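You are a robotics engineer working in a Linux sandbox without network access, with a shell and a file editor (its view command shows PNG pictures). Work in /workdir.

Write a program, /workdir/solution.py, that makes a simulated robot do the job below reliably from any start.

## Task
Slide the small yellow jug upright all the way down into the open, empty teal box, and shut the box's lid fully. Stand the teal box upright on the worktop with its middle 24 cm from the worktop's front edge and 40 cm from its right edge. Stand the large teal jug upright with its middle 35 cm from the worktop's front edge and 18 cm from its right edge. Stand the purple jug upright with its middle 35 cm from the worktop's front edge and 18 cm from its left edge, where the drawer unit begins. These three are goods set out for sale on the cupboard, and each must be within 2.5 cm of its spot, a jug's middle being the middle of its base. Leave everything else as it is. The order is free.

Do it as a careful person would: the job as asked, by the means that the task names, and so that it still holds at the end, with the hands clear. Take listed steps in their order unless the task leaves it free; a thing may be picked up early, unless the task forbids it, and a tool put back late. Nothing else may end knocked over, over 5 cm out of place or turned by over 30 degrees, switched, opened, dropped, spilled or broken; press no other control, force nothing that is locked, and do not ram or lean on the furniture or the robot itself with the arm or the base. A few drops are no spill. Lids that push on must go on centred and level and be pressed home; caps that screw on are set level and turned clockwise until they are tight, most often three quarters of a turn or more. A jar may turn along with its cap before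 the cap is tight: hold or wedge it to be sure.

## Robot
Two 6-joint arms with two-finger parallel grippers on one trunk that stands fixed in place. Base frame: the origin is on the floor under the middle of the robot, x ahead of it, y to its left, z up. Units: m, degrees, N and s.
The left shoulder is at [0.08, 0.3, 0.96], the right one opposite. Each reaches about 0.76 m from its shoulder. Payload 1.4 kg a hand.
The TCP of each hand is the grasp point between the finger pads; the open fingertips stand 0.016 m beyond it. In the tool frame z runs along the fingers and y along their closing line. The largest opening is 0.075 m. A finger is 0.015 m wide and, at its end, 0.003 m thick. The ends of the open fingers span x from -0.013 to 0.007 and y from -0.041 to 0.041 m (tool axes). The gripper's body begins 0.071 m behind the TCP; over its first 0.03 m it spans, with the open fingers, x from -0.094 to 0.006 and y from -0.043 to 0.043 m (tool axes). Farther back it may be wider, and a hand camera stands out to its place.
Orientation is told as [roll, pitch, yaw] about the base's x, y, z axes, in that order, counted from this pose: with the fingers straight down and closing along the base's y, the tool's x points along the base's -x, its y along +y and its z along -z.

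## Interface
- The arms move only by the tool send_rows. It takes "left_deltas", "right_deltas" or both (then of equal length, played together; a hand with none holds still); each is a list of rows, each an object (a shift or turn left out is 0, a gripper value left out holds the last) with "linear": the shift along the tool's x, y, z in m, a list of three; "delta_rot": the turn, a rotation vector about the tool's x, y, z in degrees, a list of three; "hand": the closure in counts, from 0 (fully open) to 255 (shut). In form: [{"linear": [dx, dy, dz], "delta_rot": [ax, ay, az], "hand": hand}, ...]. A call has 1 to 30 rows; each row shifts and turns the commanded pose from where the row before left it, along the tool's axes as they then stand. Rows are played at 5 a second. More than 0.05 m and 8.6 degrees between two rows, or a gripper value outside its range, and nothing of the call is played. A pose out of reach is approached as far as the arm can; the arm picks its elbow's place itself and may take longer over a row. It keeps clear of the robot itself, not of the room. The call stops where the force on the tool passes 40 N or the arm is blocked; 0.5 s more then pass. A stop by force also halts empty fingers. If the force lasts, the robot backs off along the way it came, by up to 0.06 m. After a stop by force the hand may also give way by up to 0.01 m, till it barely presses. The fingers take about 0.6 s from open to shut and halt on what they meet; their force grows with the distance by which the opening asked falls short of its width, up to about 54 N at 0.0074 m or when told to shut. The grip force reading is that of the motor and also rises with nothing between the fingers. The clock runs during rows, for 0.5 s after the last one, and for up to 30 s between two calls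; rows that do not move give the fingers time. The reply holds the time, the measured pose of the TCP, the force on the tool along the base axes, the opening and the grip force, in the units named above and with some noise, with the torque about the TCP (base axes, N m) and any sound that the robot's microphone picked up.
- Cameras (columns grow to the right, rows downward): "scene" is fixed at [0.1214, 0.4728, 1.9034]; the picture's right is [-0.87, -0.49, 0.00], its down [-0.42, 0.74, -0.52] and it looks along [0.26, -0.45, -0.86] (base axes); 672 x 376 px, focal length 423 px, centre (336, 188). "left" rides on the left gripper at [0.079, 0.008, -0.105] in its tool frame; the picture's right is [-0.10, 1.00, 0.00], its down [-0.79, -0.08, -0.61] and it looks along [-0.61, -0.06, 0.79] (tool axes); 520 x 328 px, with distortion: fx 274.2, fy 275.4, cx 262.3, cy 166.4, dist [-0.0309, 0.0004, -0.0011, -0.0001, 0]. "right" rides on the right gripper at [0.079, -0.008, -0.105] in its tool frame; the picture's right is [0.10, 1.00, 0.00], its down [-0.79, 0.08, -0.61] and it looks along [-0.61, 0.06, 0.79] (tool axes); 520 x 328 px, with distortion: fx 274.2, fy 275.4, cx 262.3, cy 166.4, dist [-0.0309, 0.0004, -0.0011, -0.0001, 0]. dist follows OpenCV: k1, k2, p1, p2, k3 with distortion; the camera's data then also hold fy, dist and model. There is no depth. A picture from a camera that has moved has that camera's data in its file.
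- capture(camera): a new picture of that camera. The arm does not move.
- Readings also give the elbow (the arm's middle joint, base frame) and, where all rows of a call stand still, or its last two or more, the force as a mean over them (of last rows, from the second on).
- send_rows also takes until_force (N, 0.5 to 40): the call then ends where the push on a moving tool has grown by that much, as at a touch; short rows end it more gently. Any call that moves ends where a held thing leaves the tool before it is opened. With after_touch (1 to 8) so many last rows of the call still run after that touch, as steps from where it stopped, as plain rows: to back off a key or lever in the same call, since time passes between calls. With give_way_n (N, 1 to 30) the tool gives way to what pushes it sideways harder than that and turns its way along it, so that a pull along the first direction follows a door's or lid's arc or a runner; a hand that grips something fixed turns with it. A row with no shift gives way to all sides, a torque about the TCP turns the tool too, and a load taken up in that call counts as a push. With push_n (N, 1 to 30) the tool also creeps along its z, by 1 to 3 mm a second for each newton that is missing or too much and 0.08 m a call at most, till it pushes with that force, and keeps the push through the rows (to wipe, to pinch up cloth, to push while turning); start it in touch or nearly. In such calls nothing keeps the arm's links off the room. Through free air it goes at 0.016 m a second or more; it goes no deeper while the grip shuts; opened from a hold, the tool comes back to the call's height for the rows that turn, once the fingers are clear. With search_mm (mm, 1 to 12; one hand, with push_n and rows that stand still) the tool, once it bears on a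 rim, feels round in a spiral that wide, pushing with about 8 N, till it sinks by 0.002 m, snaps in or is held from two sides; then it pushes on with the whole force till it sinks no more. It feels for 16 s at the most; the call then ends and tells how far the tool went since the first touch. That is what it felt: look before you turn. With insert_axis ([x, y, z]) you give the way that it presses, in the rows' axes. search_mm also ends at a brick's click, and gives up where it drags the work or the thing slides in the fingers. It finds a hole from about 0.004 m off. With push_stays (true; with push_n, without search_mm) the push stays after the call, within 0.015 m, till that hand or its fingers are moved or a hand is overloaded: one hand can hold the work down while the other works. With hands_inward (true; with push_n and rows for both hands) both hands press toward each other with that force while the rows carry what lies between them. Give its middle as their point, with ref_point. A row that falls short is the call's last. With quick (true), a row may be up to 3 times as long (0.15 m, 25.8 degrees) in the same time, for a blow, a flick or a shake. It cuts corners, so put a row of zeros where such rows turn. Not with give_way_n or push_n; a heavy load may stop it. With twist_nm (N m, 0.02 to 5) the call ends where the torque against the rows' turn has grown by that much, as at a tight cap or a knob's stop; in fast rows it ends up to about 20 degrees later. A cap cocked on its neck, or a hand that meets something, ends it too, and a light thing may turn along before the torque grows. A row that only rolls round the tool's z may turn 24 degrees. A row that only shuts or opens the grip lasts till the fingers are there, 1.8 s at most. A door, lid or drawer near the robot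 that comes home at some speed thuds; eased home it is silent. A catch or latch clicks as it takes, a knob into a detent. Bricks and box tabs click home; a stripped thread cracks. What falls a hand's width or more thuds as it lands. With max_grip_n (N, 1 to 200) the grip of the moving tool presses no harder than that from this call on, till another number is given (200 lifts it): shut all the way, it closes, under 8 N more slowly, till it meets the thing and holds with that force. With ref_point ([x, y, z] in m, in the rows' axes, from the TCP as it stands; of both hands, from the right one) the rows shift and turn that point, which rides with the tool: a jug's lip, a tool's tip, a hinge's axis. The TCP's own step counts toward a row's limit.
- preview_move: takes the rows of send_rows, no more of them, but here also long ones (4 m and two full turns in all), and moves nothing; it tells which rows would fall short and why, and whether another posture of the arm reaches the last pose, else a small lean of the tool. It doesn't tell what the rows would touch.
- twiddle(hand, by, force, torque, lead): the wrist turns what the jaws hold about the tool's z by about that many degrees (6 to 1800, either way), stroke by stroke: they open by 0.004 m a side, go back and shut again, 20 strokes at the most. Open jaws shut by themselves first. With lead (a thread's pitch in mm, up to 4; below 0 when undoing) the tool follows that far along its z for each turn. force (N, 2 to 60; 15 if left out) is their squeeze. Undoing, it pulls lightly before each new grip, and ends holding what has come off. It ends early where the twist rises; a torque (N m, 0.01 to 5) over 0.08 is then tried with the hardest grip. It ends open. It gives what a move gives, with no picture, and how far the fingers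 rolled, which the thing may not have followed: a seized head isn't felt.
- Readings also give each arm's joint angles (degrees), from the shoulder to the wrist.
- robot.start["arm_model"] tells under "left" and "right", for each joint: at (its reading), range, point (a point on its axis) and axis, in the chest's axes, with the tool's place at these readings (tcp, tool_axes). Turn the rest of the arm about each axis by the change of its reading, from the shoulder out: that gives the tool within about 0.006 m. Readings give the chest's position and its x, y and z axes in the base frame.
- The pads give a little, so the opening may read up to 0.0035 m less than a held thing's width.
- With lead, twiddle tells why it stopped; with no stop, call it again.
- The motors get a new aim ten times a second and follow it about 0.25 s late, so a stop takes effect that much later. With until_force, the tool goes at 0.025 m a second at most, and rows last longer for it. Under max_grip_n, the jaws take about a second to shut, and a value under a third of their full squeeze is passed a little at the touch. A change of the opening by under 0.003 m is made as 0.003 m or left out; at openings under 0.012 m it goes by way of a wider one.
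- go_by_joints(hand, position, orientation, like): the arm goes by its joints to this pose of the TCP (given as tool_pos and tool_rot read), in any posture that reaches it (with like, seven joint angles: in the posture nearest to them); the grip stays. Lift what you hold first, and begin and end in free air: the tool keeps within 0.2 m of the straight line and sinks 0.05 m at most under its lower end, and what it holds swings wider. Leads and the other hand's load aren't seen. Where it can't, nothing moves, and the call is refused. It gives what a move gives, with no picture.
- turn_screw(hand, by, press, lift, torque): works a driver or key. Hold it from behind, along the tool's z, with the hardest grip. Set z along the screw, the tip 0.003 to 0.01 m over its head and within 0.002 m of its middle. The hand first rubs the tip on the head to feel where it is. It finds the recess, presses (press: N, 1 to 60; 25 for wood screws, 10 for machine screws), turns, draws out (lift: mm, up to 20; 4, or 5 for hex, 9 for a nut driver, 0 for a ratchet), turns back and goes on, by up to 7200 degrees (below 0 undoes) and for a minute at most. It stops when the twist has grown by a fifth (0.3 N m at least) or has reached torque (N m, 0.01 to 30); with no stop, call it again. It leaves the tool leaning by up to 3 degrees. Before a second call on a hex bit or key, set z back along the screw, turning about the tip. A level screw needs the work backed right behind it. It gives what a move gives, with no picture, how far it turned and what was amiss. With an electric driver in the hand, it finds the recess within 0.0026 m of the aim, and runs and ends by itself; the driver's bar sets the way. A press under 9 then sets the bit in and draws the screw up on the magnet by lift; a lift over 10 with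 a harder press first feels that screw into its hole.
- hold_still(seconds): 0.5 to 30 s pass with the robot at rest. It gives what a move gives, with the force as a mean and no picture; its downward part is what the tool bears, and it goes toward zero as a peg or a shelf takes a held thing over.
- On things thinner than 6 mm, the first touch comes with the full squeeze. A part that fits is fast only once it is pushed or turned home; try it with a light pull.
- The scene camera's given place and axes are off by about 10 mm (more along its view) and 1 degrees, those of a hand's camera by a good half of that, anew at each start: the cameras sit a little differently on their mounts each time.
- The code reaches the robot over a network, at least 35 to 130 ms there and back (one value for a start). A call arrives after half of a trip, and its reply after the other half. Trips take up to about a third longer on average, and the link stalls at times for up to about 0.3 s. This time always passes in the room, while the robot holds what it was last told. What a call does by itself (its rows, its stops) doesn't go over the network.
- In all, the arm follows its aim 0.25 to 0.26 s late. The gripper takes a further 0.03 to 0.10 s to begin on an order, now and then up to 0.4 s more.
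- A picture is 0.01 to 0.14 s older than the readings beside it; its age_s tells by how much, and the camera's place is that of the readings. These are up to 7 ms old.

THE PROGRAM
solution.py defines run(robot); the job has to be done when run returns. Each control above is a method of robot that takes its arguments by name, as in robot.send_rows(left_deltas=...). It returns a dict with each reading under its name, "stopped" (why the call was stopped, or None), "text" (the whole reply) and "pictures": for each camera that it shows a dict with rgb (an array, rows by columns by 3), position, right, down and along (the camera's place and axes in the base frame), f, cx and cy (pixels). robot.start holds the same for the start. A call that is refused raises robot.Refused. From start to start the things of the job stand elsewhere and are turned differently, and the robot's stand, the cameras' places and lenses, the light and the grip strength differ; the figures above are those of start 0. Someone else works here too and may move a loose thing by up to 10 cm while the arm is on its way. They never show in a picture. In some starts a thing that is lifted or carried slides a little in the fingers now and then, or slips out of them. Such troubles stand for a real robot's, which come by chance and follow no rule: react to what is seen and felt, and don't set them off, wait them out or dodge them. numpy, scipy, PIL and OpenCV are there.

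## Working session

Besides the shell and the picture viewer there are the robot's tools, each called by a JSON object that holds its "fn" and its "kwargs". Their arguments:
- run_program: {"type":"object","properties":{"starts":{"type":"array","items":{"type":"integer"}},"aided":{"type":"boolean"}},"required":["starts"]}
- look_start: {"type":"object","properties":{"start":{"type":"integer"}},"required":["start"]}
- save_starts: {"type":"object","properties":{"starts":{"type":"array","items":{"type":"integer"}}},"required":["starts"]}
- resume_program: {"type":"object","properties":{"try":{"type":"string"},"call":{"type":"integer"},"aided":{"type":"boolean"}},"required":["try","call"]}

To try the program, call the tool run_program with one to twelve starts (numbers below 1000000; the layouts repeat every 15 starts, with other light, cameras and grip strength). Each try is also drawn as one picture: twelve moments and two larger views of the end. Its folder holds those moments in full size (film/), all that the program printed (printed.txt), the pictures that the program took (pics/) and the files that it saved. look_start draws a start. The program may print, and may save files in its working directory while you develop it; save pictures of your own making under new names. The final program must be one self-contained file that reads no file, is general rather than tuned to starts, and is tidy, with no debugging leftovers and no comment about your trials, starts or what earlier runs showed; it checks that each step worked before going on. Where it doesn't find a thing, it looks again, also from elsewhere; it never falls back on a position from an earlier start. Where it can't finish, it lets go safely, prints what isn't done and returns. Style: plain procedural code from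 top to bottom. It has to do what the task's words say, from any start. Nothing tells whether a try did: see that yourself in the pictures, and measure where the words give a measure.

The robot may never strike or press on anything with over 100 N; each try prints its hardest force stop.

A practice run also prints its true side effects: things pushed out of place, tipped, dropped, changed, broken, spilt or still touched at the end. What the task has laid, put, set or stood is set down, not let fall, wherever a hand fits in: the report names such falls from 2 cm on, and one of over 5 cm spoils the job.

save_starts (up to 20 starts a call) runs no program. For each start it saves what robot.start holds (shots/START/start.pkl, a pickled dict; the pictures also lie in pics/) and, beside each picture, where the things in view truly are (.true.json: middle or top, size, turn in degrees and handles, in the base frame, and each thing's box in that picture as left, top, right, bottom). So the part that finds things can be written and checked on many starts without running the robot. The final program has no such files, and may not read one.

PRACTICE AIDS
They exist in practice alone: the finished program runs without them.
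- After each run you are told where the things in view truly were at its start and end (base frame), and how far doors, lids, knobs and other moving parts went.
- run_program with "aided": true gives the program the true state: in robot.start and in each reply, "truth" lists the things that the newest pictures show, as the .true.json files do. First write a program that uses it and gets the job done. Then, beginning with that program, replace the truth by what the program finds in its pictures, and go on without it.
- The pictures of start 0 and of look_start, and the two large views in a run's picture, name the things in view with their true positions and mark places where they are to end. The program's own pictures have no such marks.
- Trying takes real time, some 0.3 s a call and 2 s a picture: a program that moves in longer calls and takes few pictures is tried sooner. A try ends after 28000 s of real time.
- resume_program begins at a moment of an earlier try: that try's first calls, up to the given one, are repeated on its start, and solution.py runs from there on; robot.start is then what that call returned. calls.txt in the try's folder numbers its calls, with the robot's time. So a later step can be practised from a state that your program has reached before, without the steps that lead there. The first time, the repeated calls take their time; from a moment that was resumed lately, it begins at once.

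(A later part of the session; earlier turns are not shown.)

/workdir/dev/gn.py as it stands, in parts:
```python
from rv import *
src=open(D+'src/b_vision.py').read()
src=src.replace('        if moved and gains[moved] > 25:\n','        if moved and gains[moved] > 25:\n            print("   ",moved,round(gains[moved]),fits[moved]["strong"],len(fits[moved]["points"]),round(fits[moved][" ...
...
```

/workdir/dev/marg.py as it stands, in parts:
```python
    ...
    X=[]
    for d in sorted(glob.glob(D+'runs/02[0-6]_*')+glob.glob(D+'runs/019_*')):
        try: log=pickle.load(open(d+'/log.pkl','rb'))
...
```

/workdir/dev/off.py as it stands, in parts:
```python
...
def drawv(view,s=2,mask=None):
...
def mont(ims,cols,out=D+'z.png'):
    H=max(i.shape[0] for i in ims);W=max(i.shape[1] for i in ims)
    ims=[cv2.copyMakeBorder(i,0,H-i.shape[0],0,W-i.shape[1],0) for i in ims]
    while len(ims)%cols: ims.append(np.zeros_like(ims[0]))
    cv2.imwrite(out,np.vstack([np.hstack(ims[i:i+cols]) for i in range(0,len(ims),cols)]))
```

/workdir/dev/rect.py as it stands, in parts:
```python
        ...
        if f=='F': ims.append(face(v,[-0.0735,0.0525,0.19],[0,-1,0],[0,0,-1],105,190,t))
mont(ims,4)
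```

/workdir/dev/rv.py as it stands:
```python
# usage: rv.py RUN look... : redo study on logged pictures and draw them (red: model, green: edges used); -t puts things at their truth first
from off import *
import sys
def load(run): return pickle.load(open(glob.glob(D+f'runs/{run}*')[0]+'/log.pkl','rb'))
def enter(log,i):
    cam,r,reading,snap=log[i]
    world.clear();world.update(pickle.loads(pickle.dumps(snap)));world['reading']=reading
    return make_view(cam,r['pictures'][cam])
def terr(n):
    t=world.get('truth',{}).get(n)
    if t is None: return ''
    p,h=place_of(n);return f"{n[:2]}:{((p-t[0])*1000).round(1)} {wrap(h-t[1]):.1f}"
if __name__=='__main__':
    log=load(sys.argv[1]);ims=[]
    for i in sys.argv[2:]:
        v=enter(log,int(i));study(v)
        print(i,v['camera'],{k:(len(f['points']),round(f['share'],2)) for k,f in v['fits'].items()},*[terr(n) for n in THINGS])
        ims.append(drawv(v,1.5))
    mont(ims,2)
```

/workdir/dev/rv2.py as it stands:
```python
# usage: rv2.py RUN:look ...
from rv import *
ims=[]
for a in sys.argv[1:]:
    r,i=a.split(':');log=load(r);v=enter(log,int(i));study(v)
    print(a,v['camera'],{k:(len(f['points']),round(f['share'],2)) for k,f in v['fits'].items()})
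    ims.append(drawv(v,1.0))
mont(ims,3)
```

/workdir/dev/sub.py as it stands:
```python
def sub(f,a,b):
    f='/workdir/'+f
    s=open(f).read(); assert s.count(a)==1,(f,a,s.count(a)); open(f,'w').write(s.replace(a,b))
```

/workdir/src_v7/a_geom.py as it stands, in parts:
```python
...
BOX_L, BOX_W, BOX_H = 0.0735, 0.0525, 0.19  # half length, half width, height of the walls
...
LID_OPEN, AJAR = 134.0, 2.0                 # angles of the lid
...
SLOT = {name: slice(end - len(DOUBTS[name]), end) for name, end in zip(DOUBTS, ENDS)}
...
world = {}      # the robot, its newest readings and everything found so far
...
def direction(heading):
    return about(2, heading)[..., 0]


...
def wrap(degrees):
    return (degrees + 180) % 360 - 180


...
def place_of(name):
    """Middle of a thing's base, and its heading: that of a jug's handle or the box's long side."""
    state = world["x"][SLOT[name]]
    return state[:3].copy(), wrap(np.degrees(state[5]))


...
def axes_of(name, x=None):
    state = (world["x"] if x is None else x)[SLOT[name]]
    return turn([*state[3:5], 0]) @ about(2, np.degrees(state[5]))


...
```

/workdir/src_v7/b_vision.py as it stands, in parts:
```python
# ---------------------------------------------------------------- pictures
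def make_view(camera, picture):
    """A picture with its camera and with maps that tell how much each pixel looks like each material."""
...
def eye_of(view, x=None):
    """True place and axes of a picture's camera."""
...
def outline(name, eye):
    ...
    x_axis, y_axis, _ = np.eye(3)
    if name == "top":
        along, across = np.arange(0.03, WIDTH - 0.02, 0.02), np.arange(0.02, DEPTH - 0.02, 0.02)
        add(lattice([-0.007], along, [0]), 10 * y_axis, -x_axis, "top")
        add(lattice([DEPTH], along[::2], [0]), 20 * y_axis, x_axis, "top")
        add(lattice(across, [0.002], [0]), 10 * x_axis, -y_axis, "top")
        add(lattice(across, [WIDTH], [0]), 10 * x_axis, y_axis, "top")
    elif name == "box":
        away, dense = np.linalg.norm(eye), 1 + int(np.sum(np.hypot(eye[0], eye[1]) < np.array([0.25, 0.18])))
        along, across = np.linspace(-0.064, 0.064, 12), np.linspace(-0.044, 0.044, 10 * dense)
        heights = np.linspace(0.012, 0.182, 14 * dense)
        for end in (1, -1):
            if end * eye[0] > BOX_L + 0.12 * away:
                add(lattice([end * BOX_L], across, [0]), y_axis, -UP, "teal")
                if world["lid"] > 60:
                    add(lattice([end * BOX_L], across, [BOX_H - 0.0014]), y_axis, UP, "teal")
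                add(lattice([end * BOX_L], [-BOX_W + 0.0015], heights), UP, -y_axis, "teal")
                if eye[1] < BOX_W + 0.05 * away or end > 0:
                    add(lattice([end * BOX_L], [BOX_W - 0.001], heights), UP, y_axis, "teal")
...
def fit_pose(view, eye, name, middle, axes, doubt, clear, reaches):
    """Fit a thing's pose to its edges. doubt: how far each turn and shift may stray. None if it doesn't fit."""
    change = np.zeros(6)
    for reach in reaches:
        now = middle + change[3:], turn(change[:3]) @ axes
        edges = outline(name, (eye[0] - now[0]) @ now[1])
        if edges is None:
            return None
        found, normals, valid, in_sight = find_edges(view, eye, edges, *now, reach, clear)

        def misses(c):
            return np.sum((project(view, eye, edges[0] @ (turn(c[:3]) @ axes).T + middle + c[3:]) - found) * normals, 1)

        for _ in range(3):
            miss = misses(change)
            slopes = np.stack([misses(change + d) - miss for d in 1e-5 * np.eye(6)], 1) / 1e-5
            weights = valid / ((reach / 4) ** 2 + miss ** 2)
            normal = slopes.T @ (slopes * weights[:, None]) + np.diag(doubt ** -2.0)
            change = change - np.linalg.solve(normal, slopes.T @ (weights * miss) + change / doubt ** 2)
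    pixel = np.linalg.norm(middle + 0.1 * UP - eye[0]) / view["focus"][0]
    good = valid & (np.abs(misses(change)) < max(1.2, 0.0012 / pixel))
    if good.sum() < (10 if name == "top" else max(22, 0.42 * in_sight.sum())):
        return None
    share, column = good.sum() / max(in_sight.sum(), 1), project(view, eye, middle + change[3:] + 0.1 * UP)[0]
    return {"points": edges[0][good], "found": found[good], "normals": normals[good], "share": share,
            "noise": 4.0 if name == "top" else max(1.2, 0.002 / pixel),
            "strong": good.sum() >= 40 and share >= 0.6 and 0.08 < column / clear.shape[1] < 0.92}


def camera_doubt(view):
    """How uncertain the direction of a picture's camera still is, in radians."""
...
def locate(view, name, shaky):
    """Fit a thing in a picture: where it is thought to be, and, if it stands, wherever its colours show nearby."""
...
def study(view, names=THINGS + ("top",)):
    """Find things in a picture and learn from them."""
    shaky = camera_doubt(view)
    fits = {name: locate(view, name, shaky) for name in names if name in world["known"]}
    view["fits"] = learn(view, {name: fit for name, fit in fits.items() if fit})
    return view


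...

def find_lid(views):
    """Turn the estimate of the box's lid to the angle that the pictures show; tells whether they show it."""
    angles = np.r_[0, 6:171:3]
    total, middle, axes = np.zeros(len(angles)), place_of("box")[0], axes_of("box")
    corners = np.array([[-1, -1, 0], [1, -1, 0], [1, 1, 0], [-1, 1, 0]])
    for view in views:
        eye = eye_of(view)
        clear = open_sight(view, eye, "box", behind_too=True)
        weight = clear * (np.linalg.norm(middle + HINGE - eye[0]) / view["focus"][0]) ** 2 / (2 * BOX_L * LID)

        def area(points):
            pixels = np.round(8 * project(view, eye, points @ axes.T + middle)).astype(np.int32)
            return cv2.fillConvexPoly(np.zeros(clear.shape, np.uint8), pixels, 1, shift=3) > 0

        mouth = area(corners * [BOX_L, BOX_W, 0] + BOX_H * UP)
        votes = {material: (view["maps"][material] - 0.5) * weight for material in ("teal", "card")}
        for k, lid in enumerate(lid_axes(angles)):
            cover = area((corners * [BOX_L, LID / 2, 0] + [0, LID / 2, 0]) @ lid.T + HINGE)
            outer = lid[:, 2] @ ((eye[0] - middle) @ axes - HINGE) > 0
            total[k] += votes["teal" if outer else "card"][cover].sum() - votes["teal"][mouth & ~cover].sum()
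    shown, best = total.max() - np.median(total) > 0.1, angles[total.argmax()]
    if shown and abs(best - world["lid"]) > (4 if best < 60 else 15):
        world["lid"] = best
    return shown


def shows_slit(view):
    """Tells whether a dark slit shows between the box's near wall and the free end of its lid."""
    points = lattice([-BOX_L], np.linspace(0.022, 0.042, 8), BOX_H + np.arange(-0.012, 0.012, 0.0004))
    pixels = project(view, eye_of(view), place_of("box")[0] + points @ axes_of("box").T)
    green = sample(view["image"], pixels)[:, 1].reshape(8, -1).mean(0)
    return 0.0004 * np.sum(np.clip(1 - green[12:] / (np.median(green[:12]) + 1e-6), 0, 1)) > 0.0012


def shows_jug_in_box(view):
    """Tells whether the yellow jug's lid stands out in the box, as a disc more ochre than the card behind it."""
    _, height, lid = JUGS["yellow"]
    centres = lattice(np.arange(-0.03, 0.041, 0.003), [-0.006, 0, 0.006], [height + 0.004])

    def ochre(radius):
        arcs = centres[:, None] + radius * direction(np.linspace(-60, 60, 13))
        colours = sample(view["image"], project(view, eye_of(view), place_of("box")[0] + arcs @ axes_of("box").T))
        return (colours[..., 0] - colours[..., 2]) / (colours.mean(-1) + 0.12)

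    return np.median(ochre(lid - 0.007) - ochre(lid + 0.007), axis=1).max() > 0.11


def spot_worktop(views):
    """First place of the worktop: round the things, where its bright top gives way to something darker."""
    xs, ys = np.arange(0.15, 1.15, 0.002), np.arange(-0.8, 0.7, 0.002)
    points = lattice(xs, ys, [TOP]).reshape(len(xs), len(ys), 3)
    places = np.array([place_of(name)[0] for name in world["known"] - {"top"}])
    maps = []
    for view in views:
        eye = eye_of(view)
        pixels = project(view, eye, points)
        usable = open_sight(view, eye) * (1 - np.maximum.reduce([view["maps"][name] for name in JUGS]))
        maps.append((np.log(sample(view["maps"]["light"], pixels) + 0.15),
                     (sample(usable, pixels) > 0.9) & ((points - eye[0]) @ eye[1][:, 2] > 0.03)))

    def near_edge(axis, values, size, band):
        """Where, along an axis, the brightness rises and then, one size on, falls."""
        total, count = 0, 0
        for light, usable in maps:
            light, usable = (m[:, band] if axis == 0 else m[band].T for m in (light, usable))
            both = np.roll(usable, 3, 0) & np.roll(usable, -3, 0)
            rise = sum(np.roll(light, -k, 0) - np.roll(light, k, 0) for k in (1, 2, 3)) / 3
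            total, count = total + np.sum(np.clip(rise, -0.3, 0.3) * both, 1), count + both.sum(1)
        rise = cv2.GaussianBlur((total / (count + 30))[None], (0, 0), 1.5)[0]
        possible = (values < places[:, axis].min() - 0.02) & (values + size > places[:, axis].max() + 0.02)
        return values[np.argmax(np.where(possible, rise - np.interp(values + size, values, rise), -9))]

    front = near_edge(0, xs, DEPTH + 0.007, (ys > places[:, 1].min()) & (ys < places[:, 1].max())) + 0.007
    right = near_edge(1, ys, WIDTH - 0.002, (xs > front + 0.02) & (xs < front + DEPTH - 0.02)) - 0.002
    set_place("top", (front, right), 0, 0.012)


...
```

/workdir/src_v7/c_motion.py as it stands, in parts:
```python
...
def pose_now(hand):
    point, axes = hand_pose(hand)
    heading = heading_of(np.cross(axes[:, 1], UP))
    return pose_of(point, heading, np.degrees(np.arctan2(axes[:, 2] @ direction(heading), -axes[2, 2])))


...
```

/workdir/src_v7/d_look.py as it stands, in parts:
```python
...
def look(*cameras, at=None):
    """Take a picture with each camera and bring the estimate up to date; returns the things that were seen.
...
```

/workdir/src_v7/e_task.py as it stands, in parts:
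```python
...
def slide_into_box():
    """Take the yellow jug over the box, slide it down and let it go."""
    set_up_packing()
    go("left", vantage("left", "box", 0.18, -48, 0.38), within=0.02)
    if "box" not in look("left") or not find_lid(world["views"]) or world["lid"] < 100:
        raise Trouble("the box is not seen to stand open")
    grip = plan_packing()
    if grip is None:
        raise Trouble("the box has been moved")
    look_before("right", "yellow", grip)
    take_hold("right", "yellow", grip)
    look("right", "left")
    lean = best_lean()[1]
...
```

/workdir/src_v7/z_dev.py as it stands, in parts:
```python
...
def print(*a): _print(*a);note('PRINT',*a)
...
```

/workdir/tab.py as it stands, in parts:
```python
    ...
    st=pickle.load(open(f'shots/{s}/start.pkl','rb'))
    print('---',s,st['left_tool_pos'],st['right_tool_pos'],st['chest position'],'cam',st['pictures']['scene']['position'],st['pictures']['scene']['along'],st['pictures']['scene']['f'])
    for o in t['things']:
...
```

```bash
cd /workdir/dev && export OMP_NUM_THREADS=1 && python rv2.py 031_start304:21 031_start304:25 031_start305:38 031_start305:44 031_start305:39 031_start305:37 && cat > lidm.py <<'EOF'
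# margins of find_lid at the look before packing, over all logged runs
from rv import *
src=open(D+'src/b_vision.py').read();i=src.index('def find_lid');j=src.index('def shows_slit')
exec(src[i:j].replace('return shown','world["tot"]=(angles,total);return shown'))
out=[]
for d in sorted(glob.glob(D+'runs/0[23]*_*')):
    try: log=pickle.load(open(d+'/log.pkl','rb'))
    except Exception: continue
    for k,(cam,r,rd,snap) in enumerate(log):
        p=rd['left_tool_pos'];
        if cam=='left' and not snap['held'] and not snap['packed'] and k>12 and abs(rd['left_tool_rot'][2]+48)<16 and p[1]<0.15 and rd['left_finger_gap']>0.07:
            v=enter(log,k);study(v);find_lid([v]);a,t=world['tot']
            out.append((round(t.max()-np.median(t),2),round(t.max()-t[a<100].max(),2),int(a[t.argmax()]),d.split('/')[-1][:3]+':'+d.split('start')[-1],k,'box' in v['fits']))
out.sort();print(len(out),out[:10],np.percentile([o[0] for o in out],[5,50,95]),min(o[1] for o in out),min(o[2] for o in out),sum(not o[5] for o in out))
EOF
python lidm.py
```

```text
031_start304:21 left {'teal': (29, np.float64(0.62)), 'yellow': (41, np.float64(0.93)), 'box': (76, np.float64(0.8)), 'top': (31, np.float64(1.0))}
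031_start304:25 left {'teal': (27, np.float64(0.56)), 'yellow': (38, np.float64(0.95)), 'box': (78, np.float64(0.8)), 'top': (30, np.float64(1.0))}
031_start305:38 right {'purple': (49, np.float64(0.6)), 'top': (14, np.float64(1.0))}
031_start305:44 right {'purple': (70, np.float64(0.74)), 'box': (49, np.float64(0.83)), 'top': (16, np.float64(1.0))}
031_start305:39 scene {'teal': (78, np.float64(0.83)), 'purple': (85, np.float64(0.9)), 'top': (84, np.float64(0.95))}
031_start305:37 right {'purple': (38, np.float64(1.0)), 'box': (51, np.float64(0.96)), 'top': (33, np.float64(0.97))}
68 [(np.float64(0.1), np.float64(0.08), 126, '020:219', 22, True), (np.float64(0.1), np.float64(0.08), 126, '031:304', 21, True), (np.float64(0.1), np.float64(0.09), 126, '031:304', 25, True), (np.float64(0.11), np.float64(0.07), 120, '025:252', 27, True), (np.float64(0.11), np.float64(0.07), 120, '027:274', 25, True), (np.float64(0.11), np.float64(0.07), 120, '027:279', 25, True), (np.float64(0.11), np.float64(0.08), 123, '024:249', 21, True), (np.float64(0.11), np.float64(0.08), 126, '029:335', 25, True), (np.float64(0.11), np.float64(0.09), 123, '020:221', 22, True), (np.float64(0.11), np.float64(0.09), 126, '031:305', 25, True)] [0.11 0.15 0.17] 0.07 117 0
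```

View /workdir/z.png

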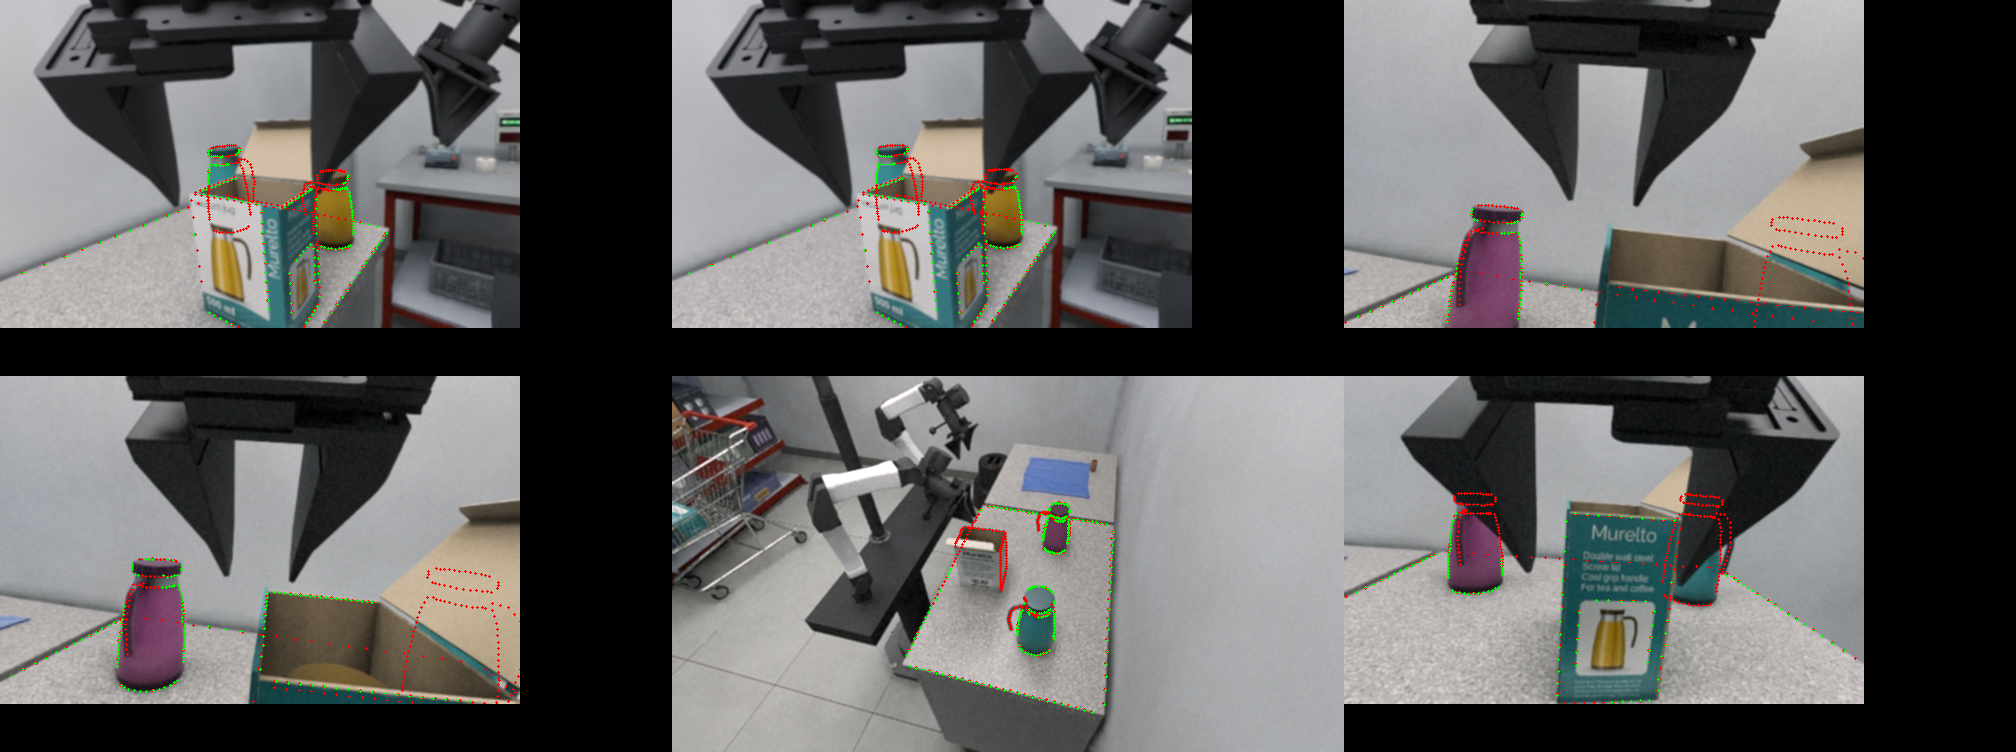

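```bash
cd /workdir/dev && export OMP_NUM_THREADS=1 && cat > closem.py <<'EOF'
# the close look at the box before it is gripped
from rv import *
out=[]
for d in sorted(glob.glob(D+'runs/02[6-9]_*')+glob.glob(D+'runs/03*')):
    try: log=pickle.load(open(d+'/log.pkl','rb'))
    except Exception: continue
    for k,(cam,r,rd,snap) in enumerate(log):
        if cam!='scene' and 0.025<rd[cam+'_finger_gap']<0.035:
            v=enter(log,k);eye=eye_of(v);m=place_of('box')[0];e=(eye[0]-m)@axes_of('box');t=pose_now(cam)[4]
            f=locate(v,'box',camera_doubt(v));study(v)
            out.append((len(f['points']) if f else 0,round(f['share'],2) if f else 0,'box' in v['fits'],cam[0],round(t),round((e[2]-BOX_H)/np.linalg.norm(e),2),d.split('/')[-1][:3]+'_start'+d.split('start')[-1]+':'+str(k),round(1000*np.linalg.norm(place_of('box')[0]-m))))
out.sort()
for o in out: print(*o,end=' | ')
EOF
python closem.py; echo; python rv.py 031_start305 38
```

```text
0 0 False l 58 0.08 026_start262:18 0 | 0 0 False l 58 0.09 026_start209:18 0 | 0 0 False l 58 0.09 026_start269:18 0 | 0 0 False l 58 0.1 026_start258:18 0 | 0 0 False l 72 -0.0 027_start283:22 0 | 0 0 False r 58 0.1 026_start277:36 0 | 0 0 False r 58 0.1 027_start281:40 0 | 0 0 False r 58 0.11 031_start305:38 0 | 22 0.92 True l 58 0.1 026_start276:18 0 | 22 0.92 True l 58 0.1 026_start277:18 0 | 22 1.0 True r 58 0.08 029_start335:38 0 | 22 1.0 True r 58 0.1 027_start282:40 0 | 22 1.0 True r 58 0.1 028_start242:39 0 | 22 1.0 True r 65 0.05 026_start254:34 0 | 23 0.96 True l 58 0.09 026_start268:18 0 | 23 1.0 True r 58 0.08 029_start330:36 0 | 23 1.0 True r 58 0.09 031_start304:40 0 | 23 1.0 True r 58 0.1 026_start258:40 0 | 23 1.0 True r 64 0.03 026_start276:34 0 | 23 1.0 True r 65 0.01 026_start253:34 0 | 23 1.0 True r 65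 0.02 026_start269:42 0 | 23 1.0 True r 72 0.0 028_start284:36 0 | 23 1.0 True r 72 -0.0 028_start284:40 0 | 23 1.0 True r 73 -0.0 027_start282:22 0 | 24 1.0 True l 58 0.09 029_start335:22 0 | 24 1.0 True r 58 0.08 027_start274:38 0 | 24 1.0 True r 58 0.08 027_start279:40 0 | 24 1.0 True r 58 0.1 029_start339:34 0 | 24 1.0 True r 58 0.11 026_start264:36 0 | 24 1.0 True r 65 0.01 026_start269:24 0 | 24 1.0 True r 72 -0.0 027_start281:14 0 | 24 1.0 True r 72 0.0 028_start209:40 0 | 24 1.0 True r 72 0.01 027_start281:22 0 | 24 1.04 True l 58 0.1 026_start264:18 0 | 25 1.0 True l 58 0.08 026_start263:34 1 | 25 1.0 True l 65 0.02 026_start262:24 0 | 25 1.0 True r 72 -0.01 027_start282:14 0 | 25 1.0 True r 72 -0.01 028_start209:36 0 | 26 0.93 True l 58 0.1 028_start209:18 0 | 26 0.96 True l 58 0.11 031_start304:18 0 | 26 1.0 True l 58 0.1 028_start284:18 0 | 26 1.0 True l 58 0.1 029_start330:18 0 | 26 1.0 True l 58 0.11 026_start254:18 1 | 26 1.0 True l 72 -0.02 028_start242:34 0 | 27 1.0 True l 58 0.08 026_start263:18 1 | 28 1.0 True l 58 0.09 031_start305:22 0 | 28 1.0 True l 58 0.1 029_start339:18 0 | 28 1.0 True l 72 -0.01 027_start283:14 0 | 28 1.0 True l 72 -0.0 027_start279:14 0 | 28 1.0 True l 72 -0.0 027_start279:22 0 | 28 1.0 True r 72 -0.03 027_start274:14 0 | 28 1.04 True r 72 -0.03 027_start274:22 0 | 29 1.0 True l 65 0.03 026_start258:24 0 | 29 1.0 True r 65 0.03 026_start268:34 0 | 29 1.04 True l 58 0.08 028_start286:18 0 | 30 1.0 True r 58 0.12 026_start262:42 0 | 31 1.0 True r 65 0.03 026_start209:42 0 | 32 1.0 True l 58 0.1 028_start242:18 0 | 32 1.0 True l 71 -0.04 028_start286:40 0 | 32 1.0 True l 72 -0.05 028_start286:36 0 | 32 1.0 True r 58 0.1 026_start209:24 0 | 33 1.0 True l 58 0.09 026_start242:18 1 | 33 1.0 True l 58 0.09 026_start242:34 1 | 34 1.0 True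 l 58 0.08 026_start253:18 0 | 49 0.83 True r 50 0.19 031_start305:44 1 | 
38 right {'purple': (49, np.float64(0.6)), 'top': (14, np.float64(1.0))}    
```

View /workdir/z.png

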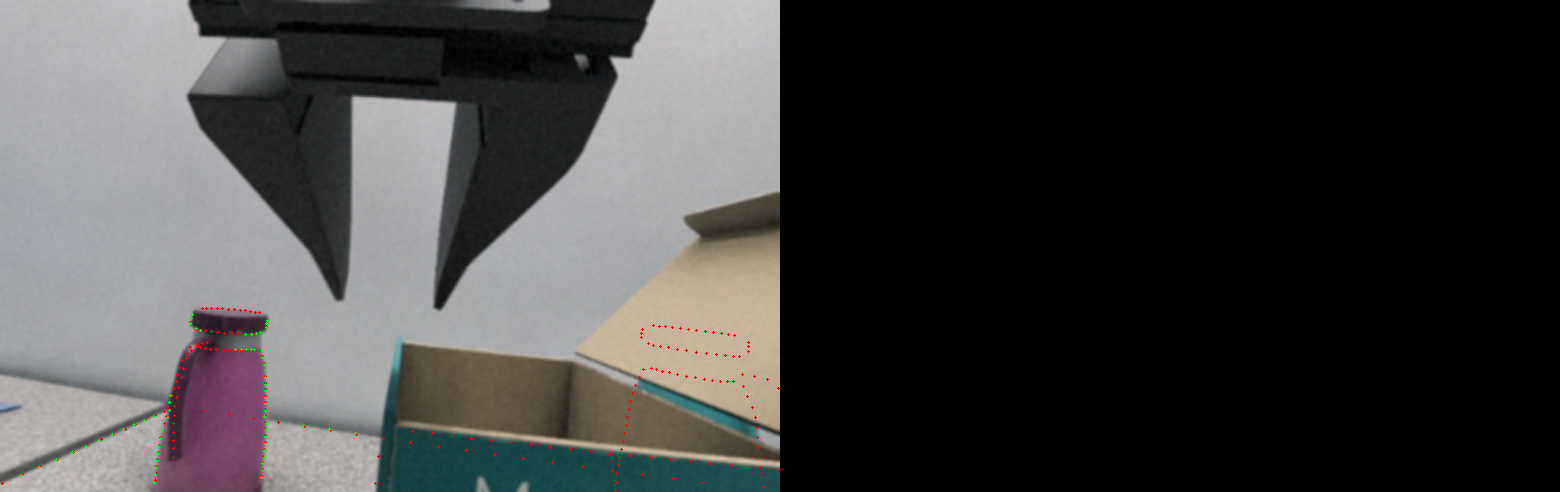

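```bash
cd /workdir/dev && export OMP_NUM_THREADS=1 && cat > checks.py <<'EOF'
# margins of the yes/no checks over all logged runs
from rv import *
src=open(D+'src/b_vision.py').read()
def part(a,b): return src[src.index('def '+a):src.index('def '+b)]
exec(part('find_lid','shows_slit').replace('return shown','world["tot"]=(angles,total);return shown'))
exec(part('shows_slit','shows_jug_in_box').replace(' > 0.0012',''))
exec(part('shows_jug_in_box','spot_worktop').replace(' > 0.11',''))
R={k:[] for k in ('open_both','open_both_best','jug_in','shut_shown','shut_lead','slit')}
for d in sorted(glob.glob(D+'runs/0[23]*_*')+glob.glob(D+'runs/019_*')):
    try: log=pickle.load(open(d+'/log.pkl','rb'))
    except Exception: continue
    tag=d.split('/')[-1][:3]+':'+d.split('start')[-1]
    for k,(cam,r,rd,snap) in enumerate(log):
        p=rd['left_tool_pos']
        if cam=='left' and not snap['held'] and not snap['packed'] and k>12 and abs(rd['left_tool_rot'][2]+48)<16 and p[1]<0.15 and rd['left_finger_gap']>0.07 and log[k-1][0]=='scene':
            s=enter(log,k-1);v=enter(log,k);s['joints']=v['joints'];study(v);find_lid([v,s]);a,t=world['tot']
            R['open_both'].append((t.max()-np.median(t),tag));R['open_both_best'].append((a[t.argmax()],tag))
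        if k+1<len(log) and not snap['packed'] and log[k+1][3]['packed']:
            v=enter(log,k);study(v);R['jug_in'].append((shows_jug_in_box(v),tag))
        if k+2<len(log) and snap['lid']==AJAR and cam!='scene' and log[k+1][0]=='scene' and log[k+2][3]['lid']==0:
            v=enter(log,k);study(v);s=make_view('scene',log[k+1][1]['pictures']['scene']);study(s);find_lid([v,s]);a,t=world['tot']
            R['shut_shown'].append((t.max()-np.median(t),tag));R['shut_lead'].append((t[a<=6].max()-t[a>6].max(),tag));R['slit'].append((1000*shows_slit(v),tag))
for k,v in R.items():
    v.sort();print(k,len(v),[(round(float(a),3),b) for a,b in v[:3]+[v[len(v)//2]]+v[-3:]])
EOF
cat > shovem.py <<'EOF'
# close look at the box with the believed place offset: how often is it taken as seen at a wrong place?
from rv import *
rng=np.random.default_rng(0);res={};counts=[]
for d in sorted(glob.glob(D+'runs/02[6-9]_*')+glob.glob(D+'runs/03*')):
    try: log=pickle.load(open(d+'/log.pkl','rb'))
    except Exception: continue
    for k,(cam,r,rd,snap) in enumerate(log):
        if cam!='scene' and 0.025<rd[cam+'_finger_gap']<0.035 and not (k+2<len(log) and np.linalg.norm(log[min(k+5,len(log)-1)][3]['x'][SLOT['box']][:2]-snap['x'][SLOT['box']][:2])>0.02 and log[k+1][0]=='scene' and log[k+2][0]=='scene' and log[k+3][0]=='left' and log[k+4][0]=='right'):
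            v=enter(log,k);m=place_of('box')[0];study(v,['box']);counts.append(len(v['fits']['box']['points']) if v['fits'] else 0)
            for size in (0.015,0.03,0.06):
                off=size*direction(rng.uniform(0,360))
                v=enter(log,k);world['x'][SLOT['box']][:3]+=off;study(v,['box'])
                e=(place_of('box')[0]-m)@axes_of('box')
                kind='unseen' if not v['fits'] else 'ok' if abs(e[1])<0.008 and abs(e[0])<0.02 else 'wrongY' if abs(e[1])>=0.008 else 'wrongX'
                res.setdefault(size,{}).setdefault(kind,0);res[size][kind]+=1
print(sorted(counts));print(res)
EOF
(python checks.py > /tmp/c.txt 2>&1 & python shovem.py > /tmp/s.txt 2>&1; wait); cat /tmp/c.txt /tmp/s.txt; grep -n "def short_of" -A3 ../src_v4/e_task.py
```

```text
open_both 65 [(0.171, '029:339'), (0.187, '029:335'), (0.19, '027:281'), (0.552, '031:305'), (0.86, '024:250'), (0.862, '024:248'), (0.914, '025:258')]
open_both_best 65 [(114.0, '025:252'), (114.0, '026:254'), (114.0, '027:282'), (129.0, '027:279'), (141.0, '026:242'), (141.0, '026:276'), (144.0, '019:206')]
jug_in 76 [(0.008, '019:205'), (0.01, '020:217'), (0.01, '019:209'), (0.254, '024:241'), (0.391, '021:224'), (0.397, '025:220'), (0.417, '026:269')]
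shut_shown 46 [(0.239, '026:268'), (0.259, '024:247'), (0.288, '027:279'), (0.345, '024:246'), (1.089, '025:257'), (1.181, '024:245'), (1.228, '029:335')]
shut_lead 46 [(0.078, '024:247'), (0.079, '026:268'), (0.095, '025:254'), (0.118, '027:274'), (0.18, '024:251'), (0.186, '029:330'), (0.188, '024:243')]
slit 46 [(0.159, '026:209'), (0.244, '026:263'), (0.279, '024:245'), (0.451, '029:330'), (0.599, '025:257'), (0.607, '027:274'), (0.671, '026:242')]
[0, 0, 0, 22, 22, 22, 22, 22, 22, 23, 23, 23, 23, 23, 23, 23, 23, 23, 23, 24, 24, 24, 24, 24, 24, 24, 24, 24, 24, 25, 25, 25, 25, 26, 26, 26, 26, 26, 26, 27, 28, 28, 28, 28, 28, 28, 28, 29, 29, 29, 30, 31, 32, 32, 32, 32, 33, 33, 34, 49]
{0.015: {'wrongY': 9, 'ok': 18, 'unseen': 33}, 0.03: {'unseen': 45, 'wrongX': 6, 'wrongY': 8, 'ok': 1}, 0.06: {'unseen': 58, 'wrongY': 1, 'ok': 1}}
21:def short_of(name, pose):
22-    """Where a hand stands just before it takes hold of a thing, and just after it has let go."""
23-    return shifted(pose, up=0.035, along=-0.015) if name == "box" else shifted(pose, along=-0.045)
24-
```

```bash
cd /workdir && python - <<'EOF'
import sys
sys.path.insert(0,'dev')
from sub import sub
sub('src/b_vision.py','np.array([0.25, 0.18])','np.array([0.25, 0.21])')
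sub('src/b_vision.py','heights = np.linspace(0.012, 0.182, 14 * dense)','heights = 0.012 + 0.174 * np.linspace(0, 1, 14 * dense) ** (1 / dense)      # from near by, the top shows')
sub('src/b_vision.py','''    if good.sum() < (10 if name == "top" else max(22, 0.42 * in_sight.sum())):
        return None
''','''    upright = (np.abs(edges[1][:, 2]) > 0.5) & in_sight
    if good.sum() < (10 if name == "top" else max(22, 0.42 * in_sight.sum())):
        return None
    if name == "box" and good[upright].sum() < 0.3 * upright.sum():
        return None
''')
sub('src/e_task.py','''    if "box" not in look("left") or not find_lid(world["views"]) or world["lid"] < 100:''','''    if "box" not in look("left", "scene") or not find_lid(world["views"]) or world["lid"] < 100:''')
EOF
cd dev && export OMP_NUM_THREADS=1 && sed -i "s/v.sort();print(k,len(v),\[(round(float(a),3),b) for a,b in v\[:3\]/v.sort();print(k,len(v),[(round(float(a),3),b) for a,b in v[:12 if k=='jug_in' else 3]/" checks.py && (python checks.py > /tmp/c.txt 2>&1 & python shovem.py > /tmp/s.txt 2>&1; wait); cat /tmp/c.txt /tmp/s.txt
```

```text
open_both 65 [(0.171, '029:339'), (0.187, '029:335'), (0.192, '027:281'), (0.552, '031:305'), (0.86, '024:250'), (0.861, '024:248'), (0.912, '025:258')]
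open_both_best 65 [(114.0, '025:252'), (114.0, '026:254'), (114.0, '027:282'), (129.0, '027:279'), (141.0, '026:242'), (141.0, '026:276'), (144.0, '019:206')]
jug_in 76 [(0.008, '019:205'), (0.01, '019:209'), (0.01, '020:217'), (0.011, '019:201'), (0.012, '020:213'), (0.013, '019:206'), (0.013, '019:203'), (0.013, '020:218'), (0.015, '020:219'), (0.016, '020:214'), (0.016, '020:212'), (0.017, '020:222'), (0.256, '024:243'), (0.392, '028:284'), (0.4, '025:220'), (0.412, '026:269')]
shut_shown 46 [(0.239, '026:268'), (0.259, '024:247'), (0.289, '027:279'), (0.344, '024:241'), (1.089, '025:257'), (1.18, '024:245'), (1.228, '029:335')]
shut_lead 46 [(0.079, '024:247'), (0.079, '026:268'), (0.094, '025:254'), (0.118, '026:276'), (0.179, '024:251'), (0.188, '029:330'), (0.188, '024:243')]
slit 46 [(0.161, '026:209'), (0.256, '026:263'), (0.282, '024:245'), (0.45, '029:330'), (0.603, '027:274'), (0.641, '031:304'), (0.681, '026:242')]
[0, 34, 36, 36, 37, 38, 39, 39, 39, 39, 40, 40, 40, 40, 40, 41, 42, 42, 42, 43, 43, 43, 43, 43, 43, 44, 44, 44, 45, 45, 46, 46, 46, 47, 47, 47, 48, 48, 48, 49, 51, 52, 52, 54, 55, 55, 56, 57, 58, 61, 62, 62, 62, 62, 63, 64, 64, 65, 66, 76]
{0.015: {'unseen': 19, 'ok': 27, 'wrongY': 14}, 0.03: {'unseen': 38, 'wrongY': 11, 'ok': 6, 'wrongX': 5}, 0.06: {'unseen': 51, 'ok': 7, 'wrongY': 1, 'wrongX': 1}}
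```

```bash
cd /workdir/dev && export OMP_NUM_THREADS=1 && python - <<'EOF'
s=open('shovem.py').read()
s=s.replace("m=place_of('box')[0];study","m,h0=place_of('box');study")
s=s.replace("                res.setdefault","                if kind[0]=='w' and len(ims)<12 and size>0.02: ims.append(drawv(v,0.75));print(tag,k,round(pose_now(cam)[4]),(1000*off@axes_of('box'))[:2].round(),(1000*e[:2]).round(),round(wrap(place_of('box')[1]-h0)),len(v['fits']['box']['points']),round(v['fits']['box']['share'],2))\n                res.setdefault")
s=s.replace("    for k,(cam","    tag=d.split('/')[-1]\n    for k,(cam").replace("counts=[]","counts=[];ims=[]").replace("counts.append(len(v['fits']['box']['points']) if v['fits'] else 0)","counts.append(len(v['fits']['box']['points']) if v['fits'] else 0);v['fits'] or print('MISS',tag,k)")
s+="mont(ims,4)\n"
open('shovem.py','w').write(s)
s=open('checks.py').read()
s=s.replace("and not snap['packed'] and log[k+1][3]['packed']:","and not snap['packed'] and log[k+1][3]['packed'] and tag>'021':")
open('checks.py','w').write(s)
EOF
(python checks.py > /tmp/c.txt 2>&1 & python shovem.py > /tmp/s.txt 2>&1; wait); grep jug_in /tmp/c.txt; cat /tmp/s.txt
```

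```text
jug_in 52 [(0.237, '024:246'), (0.238, '024:244'), (0.238, '029:339'), (0.24, '021:226'), (0.242, '028:286'), (0.242, '026:262'), (0.243, '024:245'), (0.246, '024:242'), (0.25, '025:258'), (0.252, '026:263'), (0.252, '026:258'), (0.255, '024:241'), (0.267, '031:304'), (0.392, '028:284'), (0.4, '025:220'), (0.412, '026:269')]
026_start209 42 65 [  9. -29.] [  9. -29.] 0 25 0.78
026_start242 18 58 [ -4. -30.] [ -4. -30.] 0 26 0.67
026_start242 34 58 [ 12. -27.] [ 12. -28.] 0 26 0.67
026_start258 24 65 [ 58. -14.] [ 59. -13.] 0 24 0.75
026_start258 40 58 [-14. -27.] [-13. -27.] 0 24 0.77
026_start263 18 58 [ 23. -19.] [ 23. -19.] 0 50 1.0
026_start276 18 58 [10. 28.] [10. 28.] 0 29 0.53
026_start277 18 59 [-37.  47.] [26.  6.] 4 45 0.76
027_start274 14 72 [29. -8.] [29. -8.] 0 30 0.77
027_start281 14 72 [29. -6.] [29. -6.] 0 28 0.85
027_start281 40 58 [29. -6.] [29. -6.] 0 42 0.89
027_start282 14 72 [-30.   4.] [-29.   4.] 0 33 0.97
MISS 028_start209 18
[0, 34, 36, 36, 37, 38, 39, 39, 39, 39, 40, 40, 40, 40, 40, 41, 42, 42, 42, 43, 43, 43, 43, 43, 43, 44, 44, 44, 45, 45, 46, 46, 46, 47, 47, 47, 48, 48, 48, 49, 51, 52, 52, 54, 55, 55, 56, 57, 58, 61, 62, 62, 62, 62, 63, 64, 64, 65, 66, 76]
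{0.015: {'unseen': 19, 'ok': 27, 'wrongY': 14}, 0.03: {'unseen': 38, 'wrongY': 11, 'ok': 6, 'wrongX': 5}, 0.06: {'unseen': 51, 'ok': 7, 'wrongY': 1, 'wrongX': 1}}
```

View /workdir/z.png

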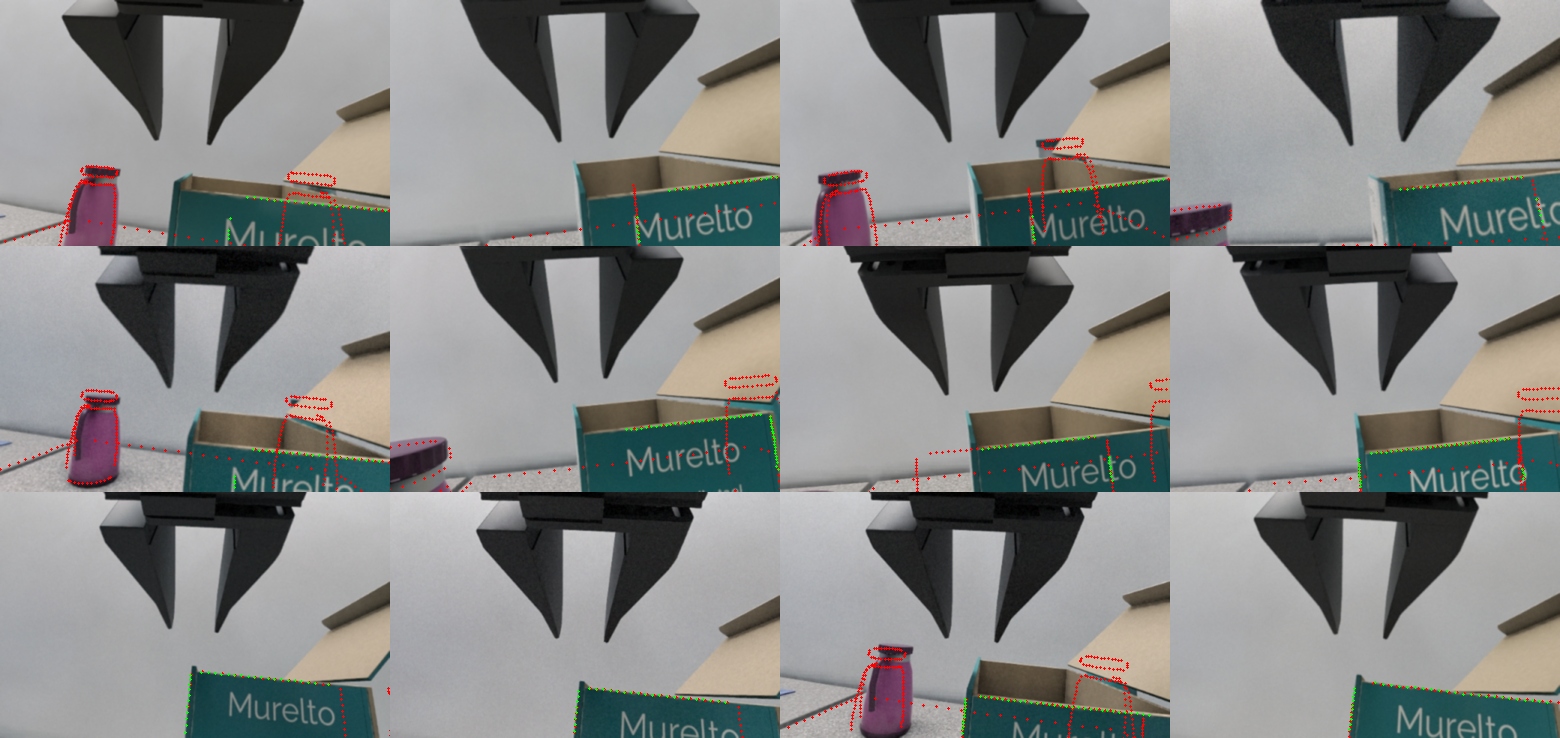

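```bash
cd /workdir/dev && export OMP_NUM_THREADS=1 && cat > nearm.py <<'EOF'
from rv import *
import sys
out={}
for d in sorted(glob.glob(D+'runs/02[4-9]_*')+glob.glob(D+'runs/03*')):
    try: log=pickle.load(open(d+'/log.pkl','rb'))
    except Exception: continue
    tag=d.split('/')[-1]
    for k,(cam,r,rd,snap) in enumerate(log):
        if cam=='scene' or 'box' not in snap['known']: continue
        if np.linalg.norm(np.array(r['pictures'][cam]['position'])[:2]-snap['x'][SLOT['box']][:2])>0.26: continue
        v=enter(log,k);dist=np.linalg.norm((eye_of(v)[0]-place_of('box')[0])[:2])
        if dist>0.25: continue
        kind='grip' if 0.025<rd[cam+'_finger_gap']<0.035 else 'held' if snap['held'] else 'into' if (k+1<len(log) and not snap['packed'] and log[k+1][3]['packed']) else 'other'
        study(v);f=v['fits'].get('box');out.setdefault(kind,[]).append((round(f['share'],2) if f else 0,len(f['points']) if f else 0,round(dist,2),f'{tag}:{k}'))
for k,v in out.items():
    v.sort();nz=[a for a in v if a[0]];print(k,len(v),'missed',[a[3] for a in v if not a[0]][:12],'low',[tuple(map(str,a)) for a in nz[:6]])
EOF
python nearm.py; python rv.py 028_start209 18
```

```text
grip 120 missed ['025_start242:18', '025_start258:18', '025_start258:24', '025_start261:36', '024_start241:36', '025_start252:18', '026_start258:18', '028_start209:18', '026_start209:18', '026_start262:18', '026_start269:18', '027_start283:22'] low [('0.76', '66', '0.18', '031_start305:44'), ('0.83', '39', '0.18', '026_start277:18'), ('0.91', '43', '0.18', '024_start240:18'), ('0.96', '43', '0.18', '026_start268:18'), ('0.97', '37', '0.15', '025_start209:57'), ('0.97', '74', '0.16', '024_start247:18')]
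held 72 missed ['024_start241:28', '024_start243:26', '024_start247:34', '024_start249:26', '024_start250:26', '024_start250:28', '025_start220:28', '025_start242:32', '025_start242:34', '025_start262:28', '025_start262:30', '026_start209:32'] low []
into 47 missed ['025_start262:32', '028_start284:30'] low [('0.56', '68', '0.17', '027_start274:32'), ('0.58', '67', '0.16', '025_start261:30'), ('0.59', '47', '0.16', '024_start250:30'), ('0.71', '76', '0.16', '028_start242:28'), ('0.71', '79', '0.17', '026_start276:28'), ('0.71', '80', '0.16', '025_start242:36')]
other 5 missed ['025_start252:14'] low [('0.97', '35', '0.24', '024_start250:40'), ('0.98', '41', '0.24', '024_start241:41'), ('1.0', '26', '0.25', '024_start243:38'), ('1.0', '41', '0.25', '024_start249:38')]
18 left {}    
```

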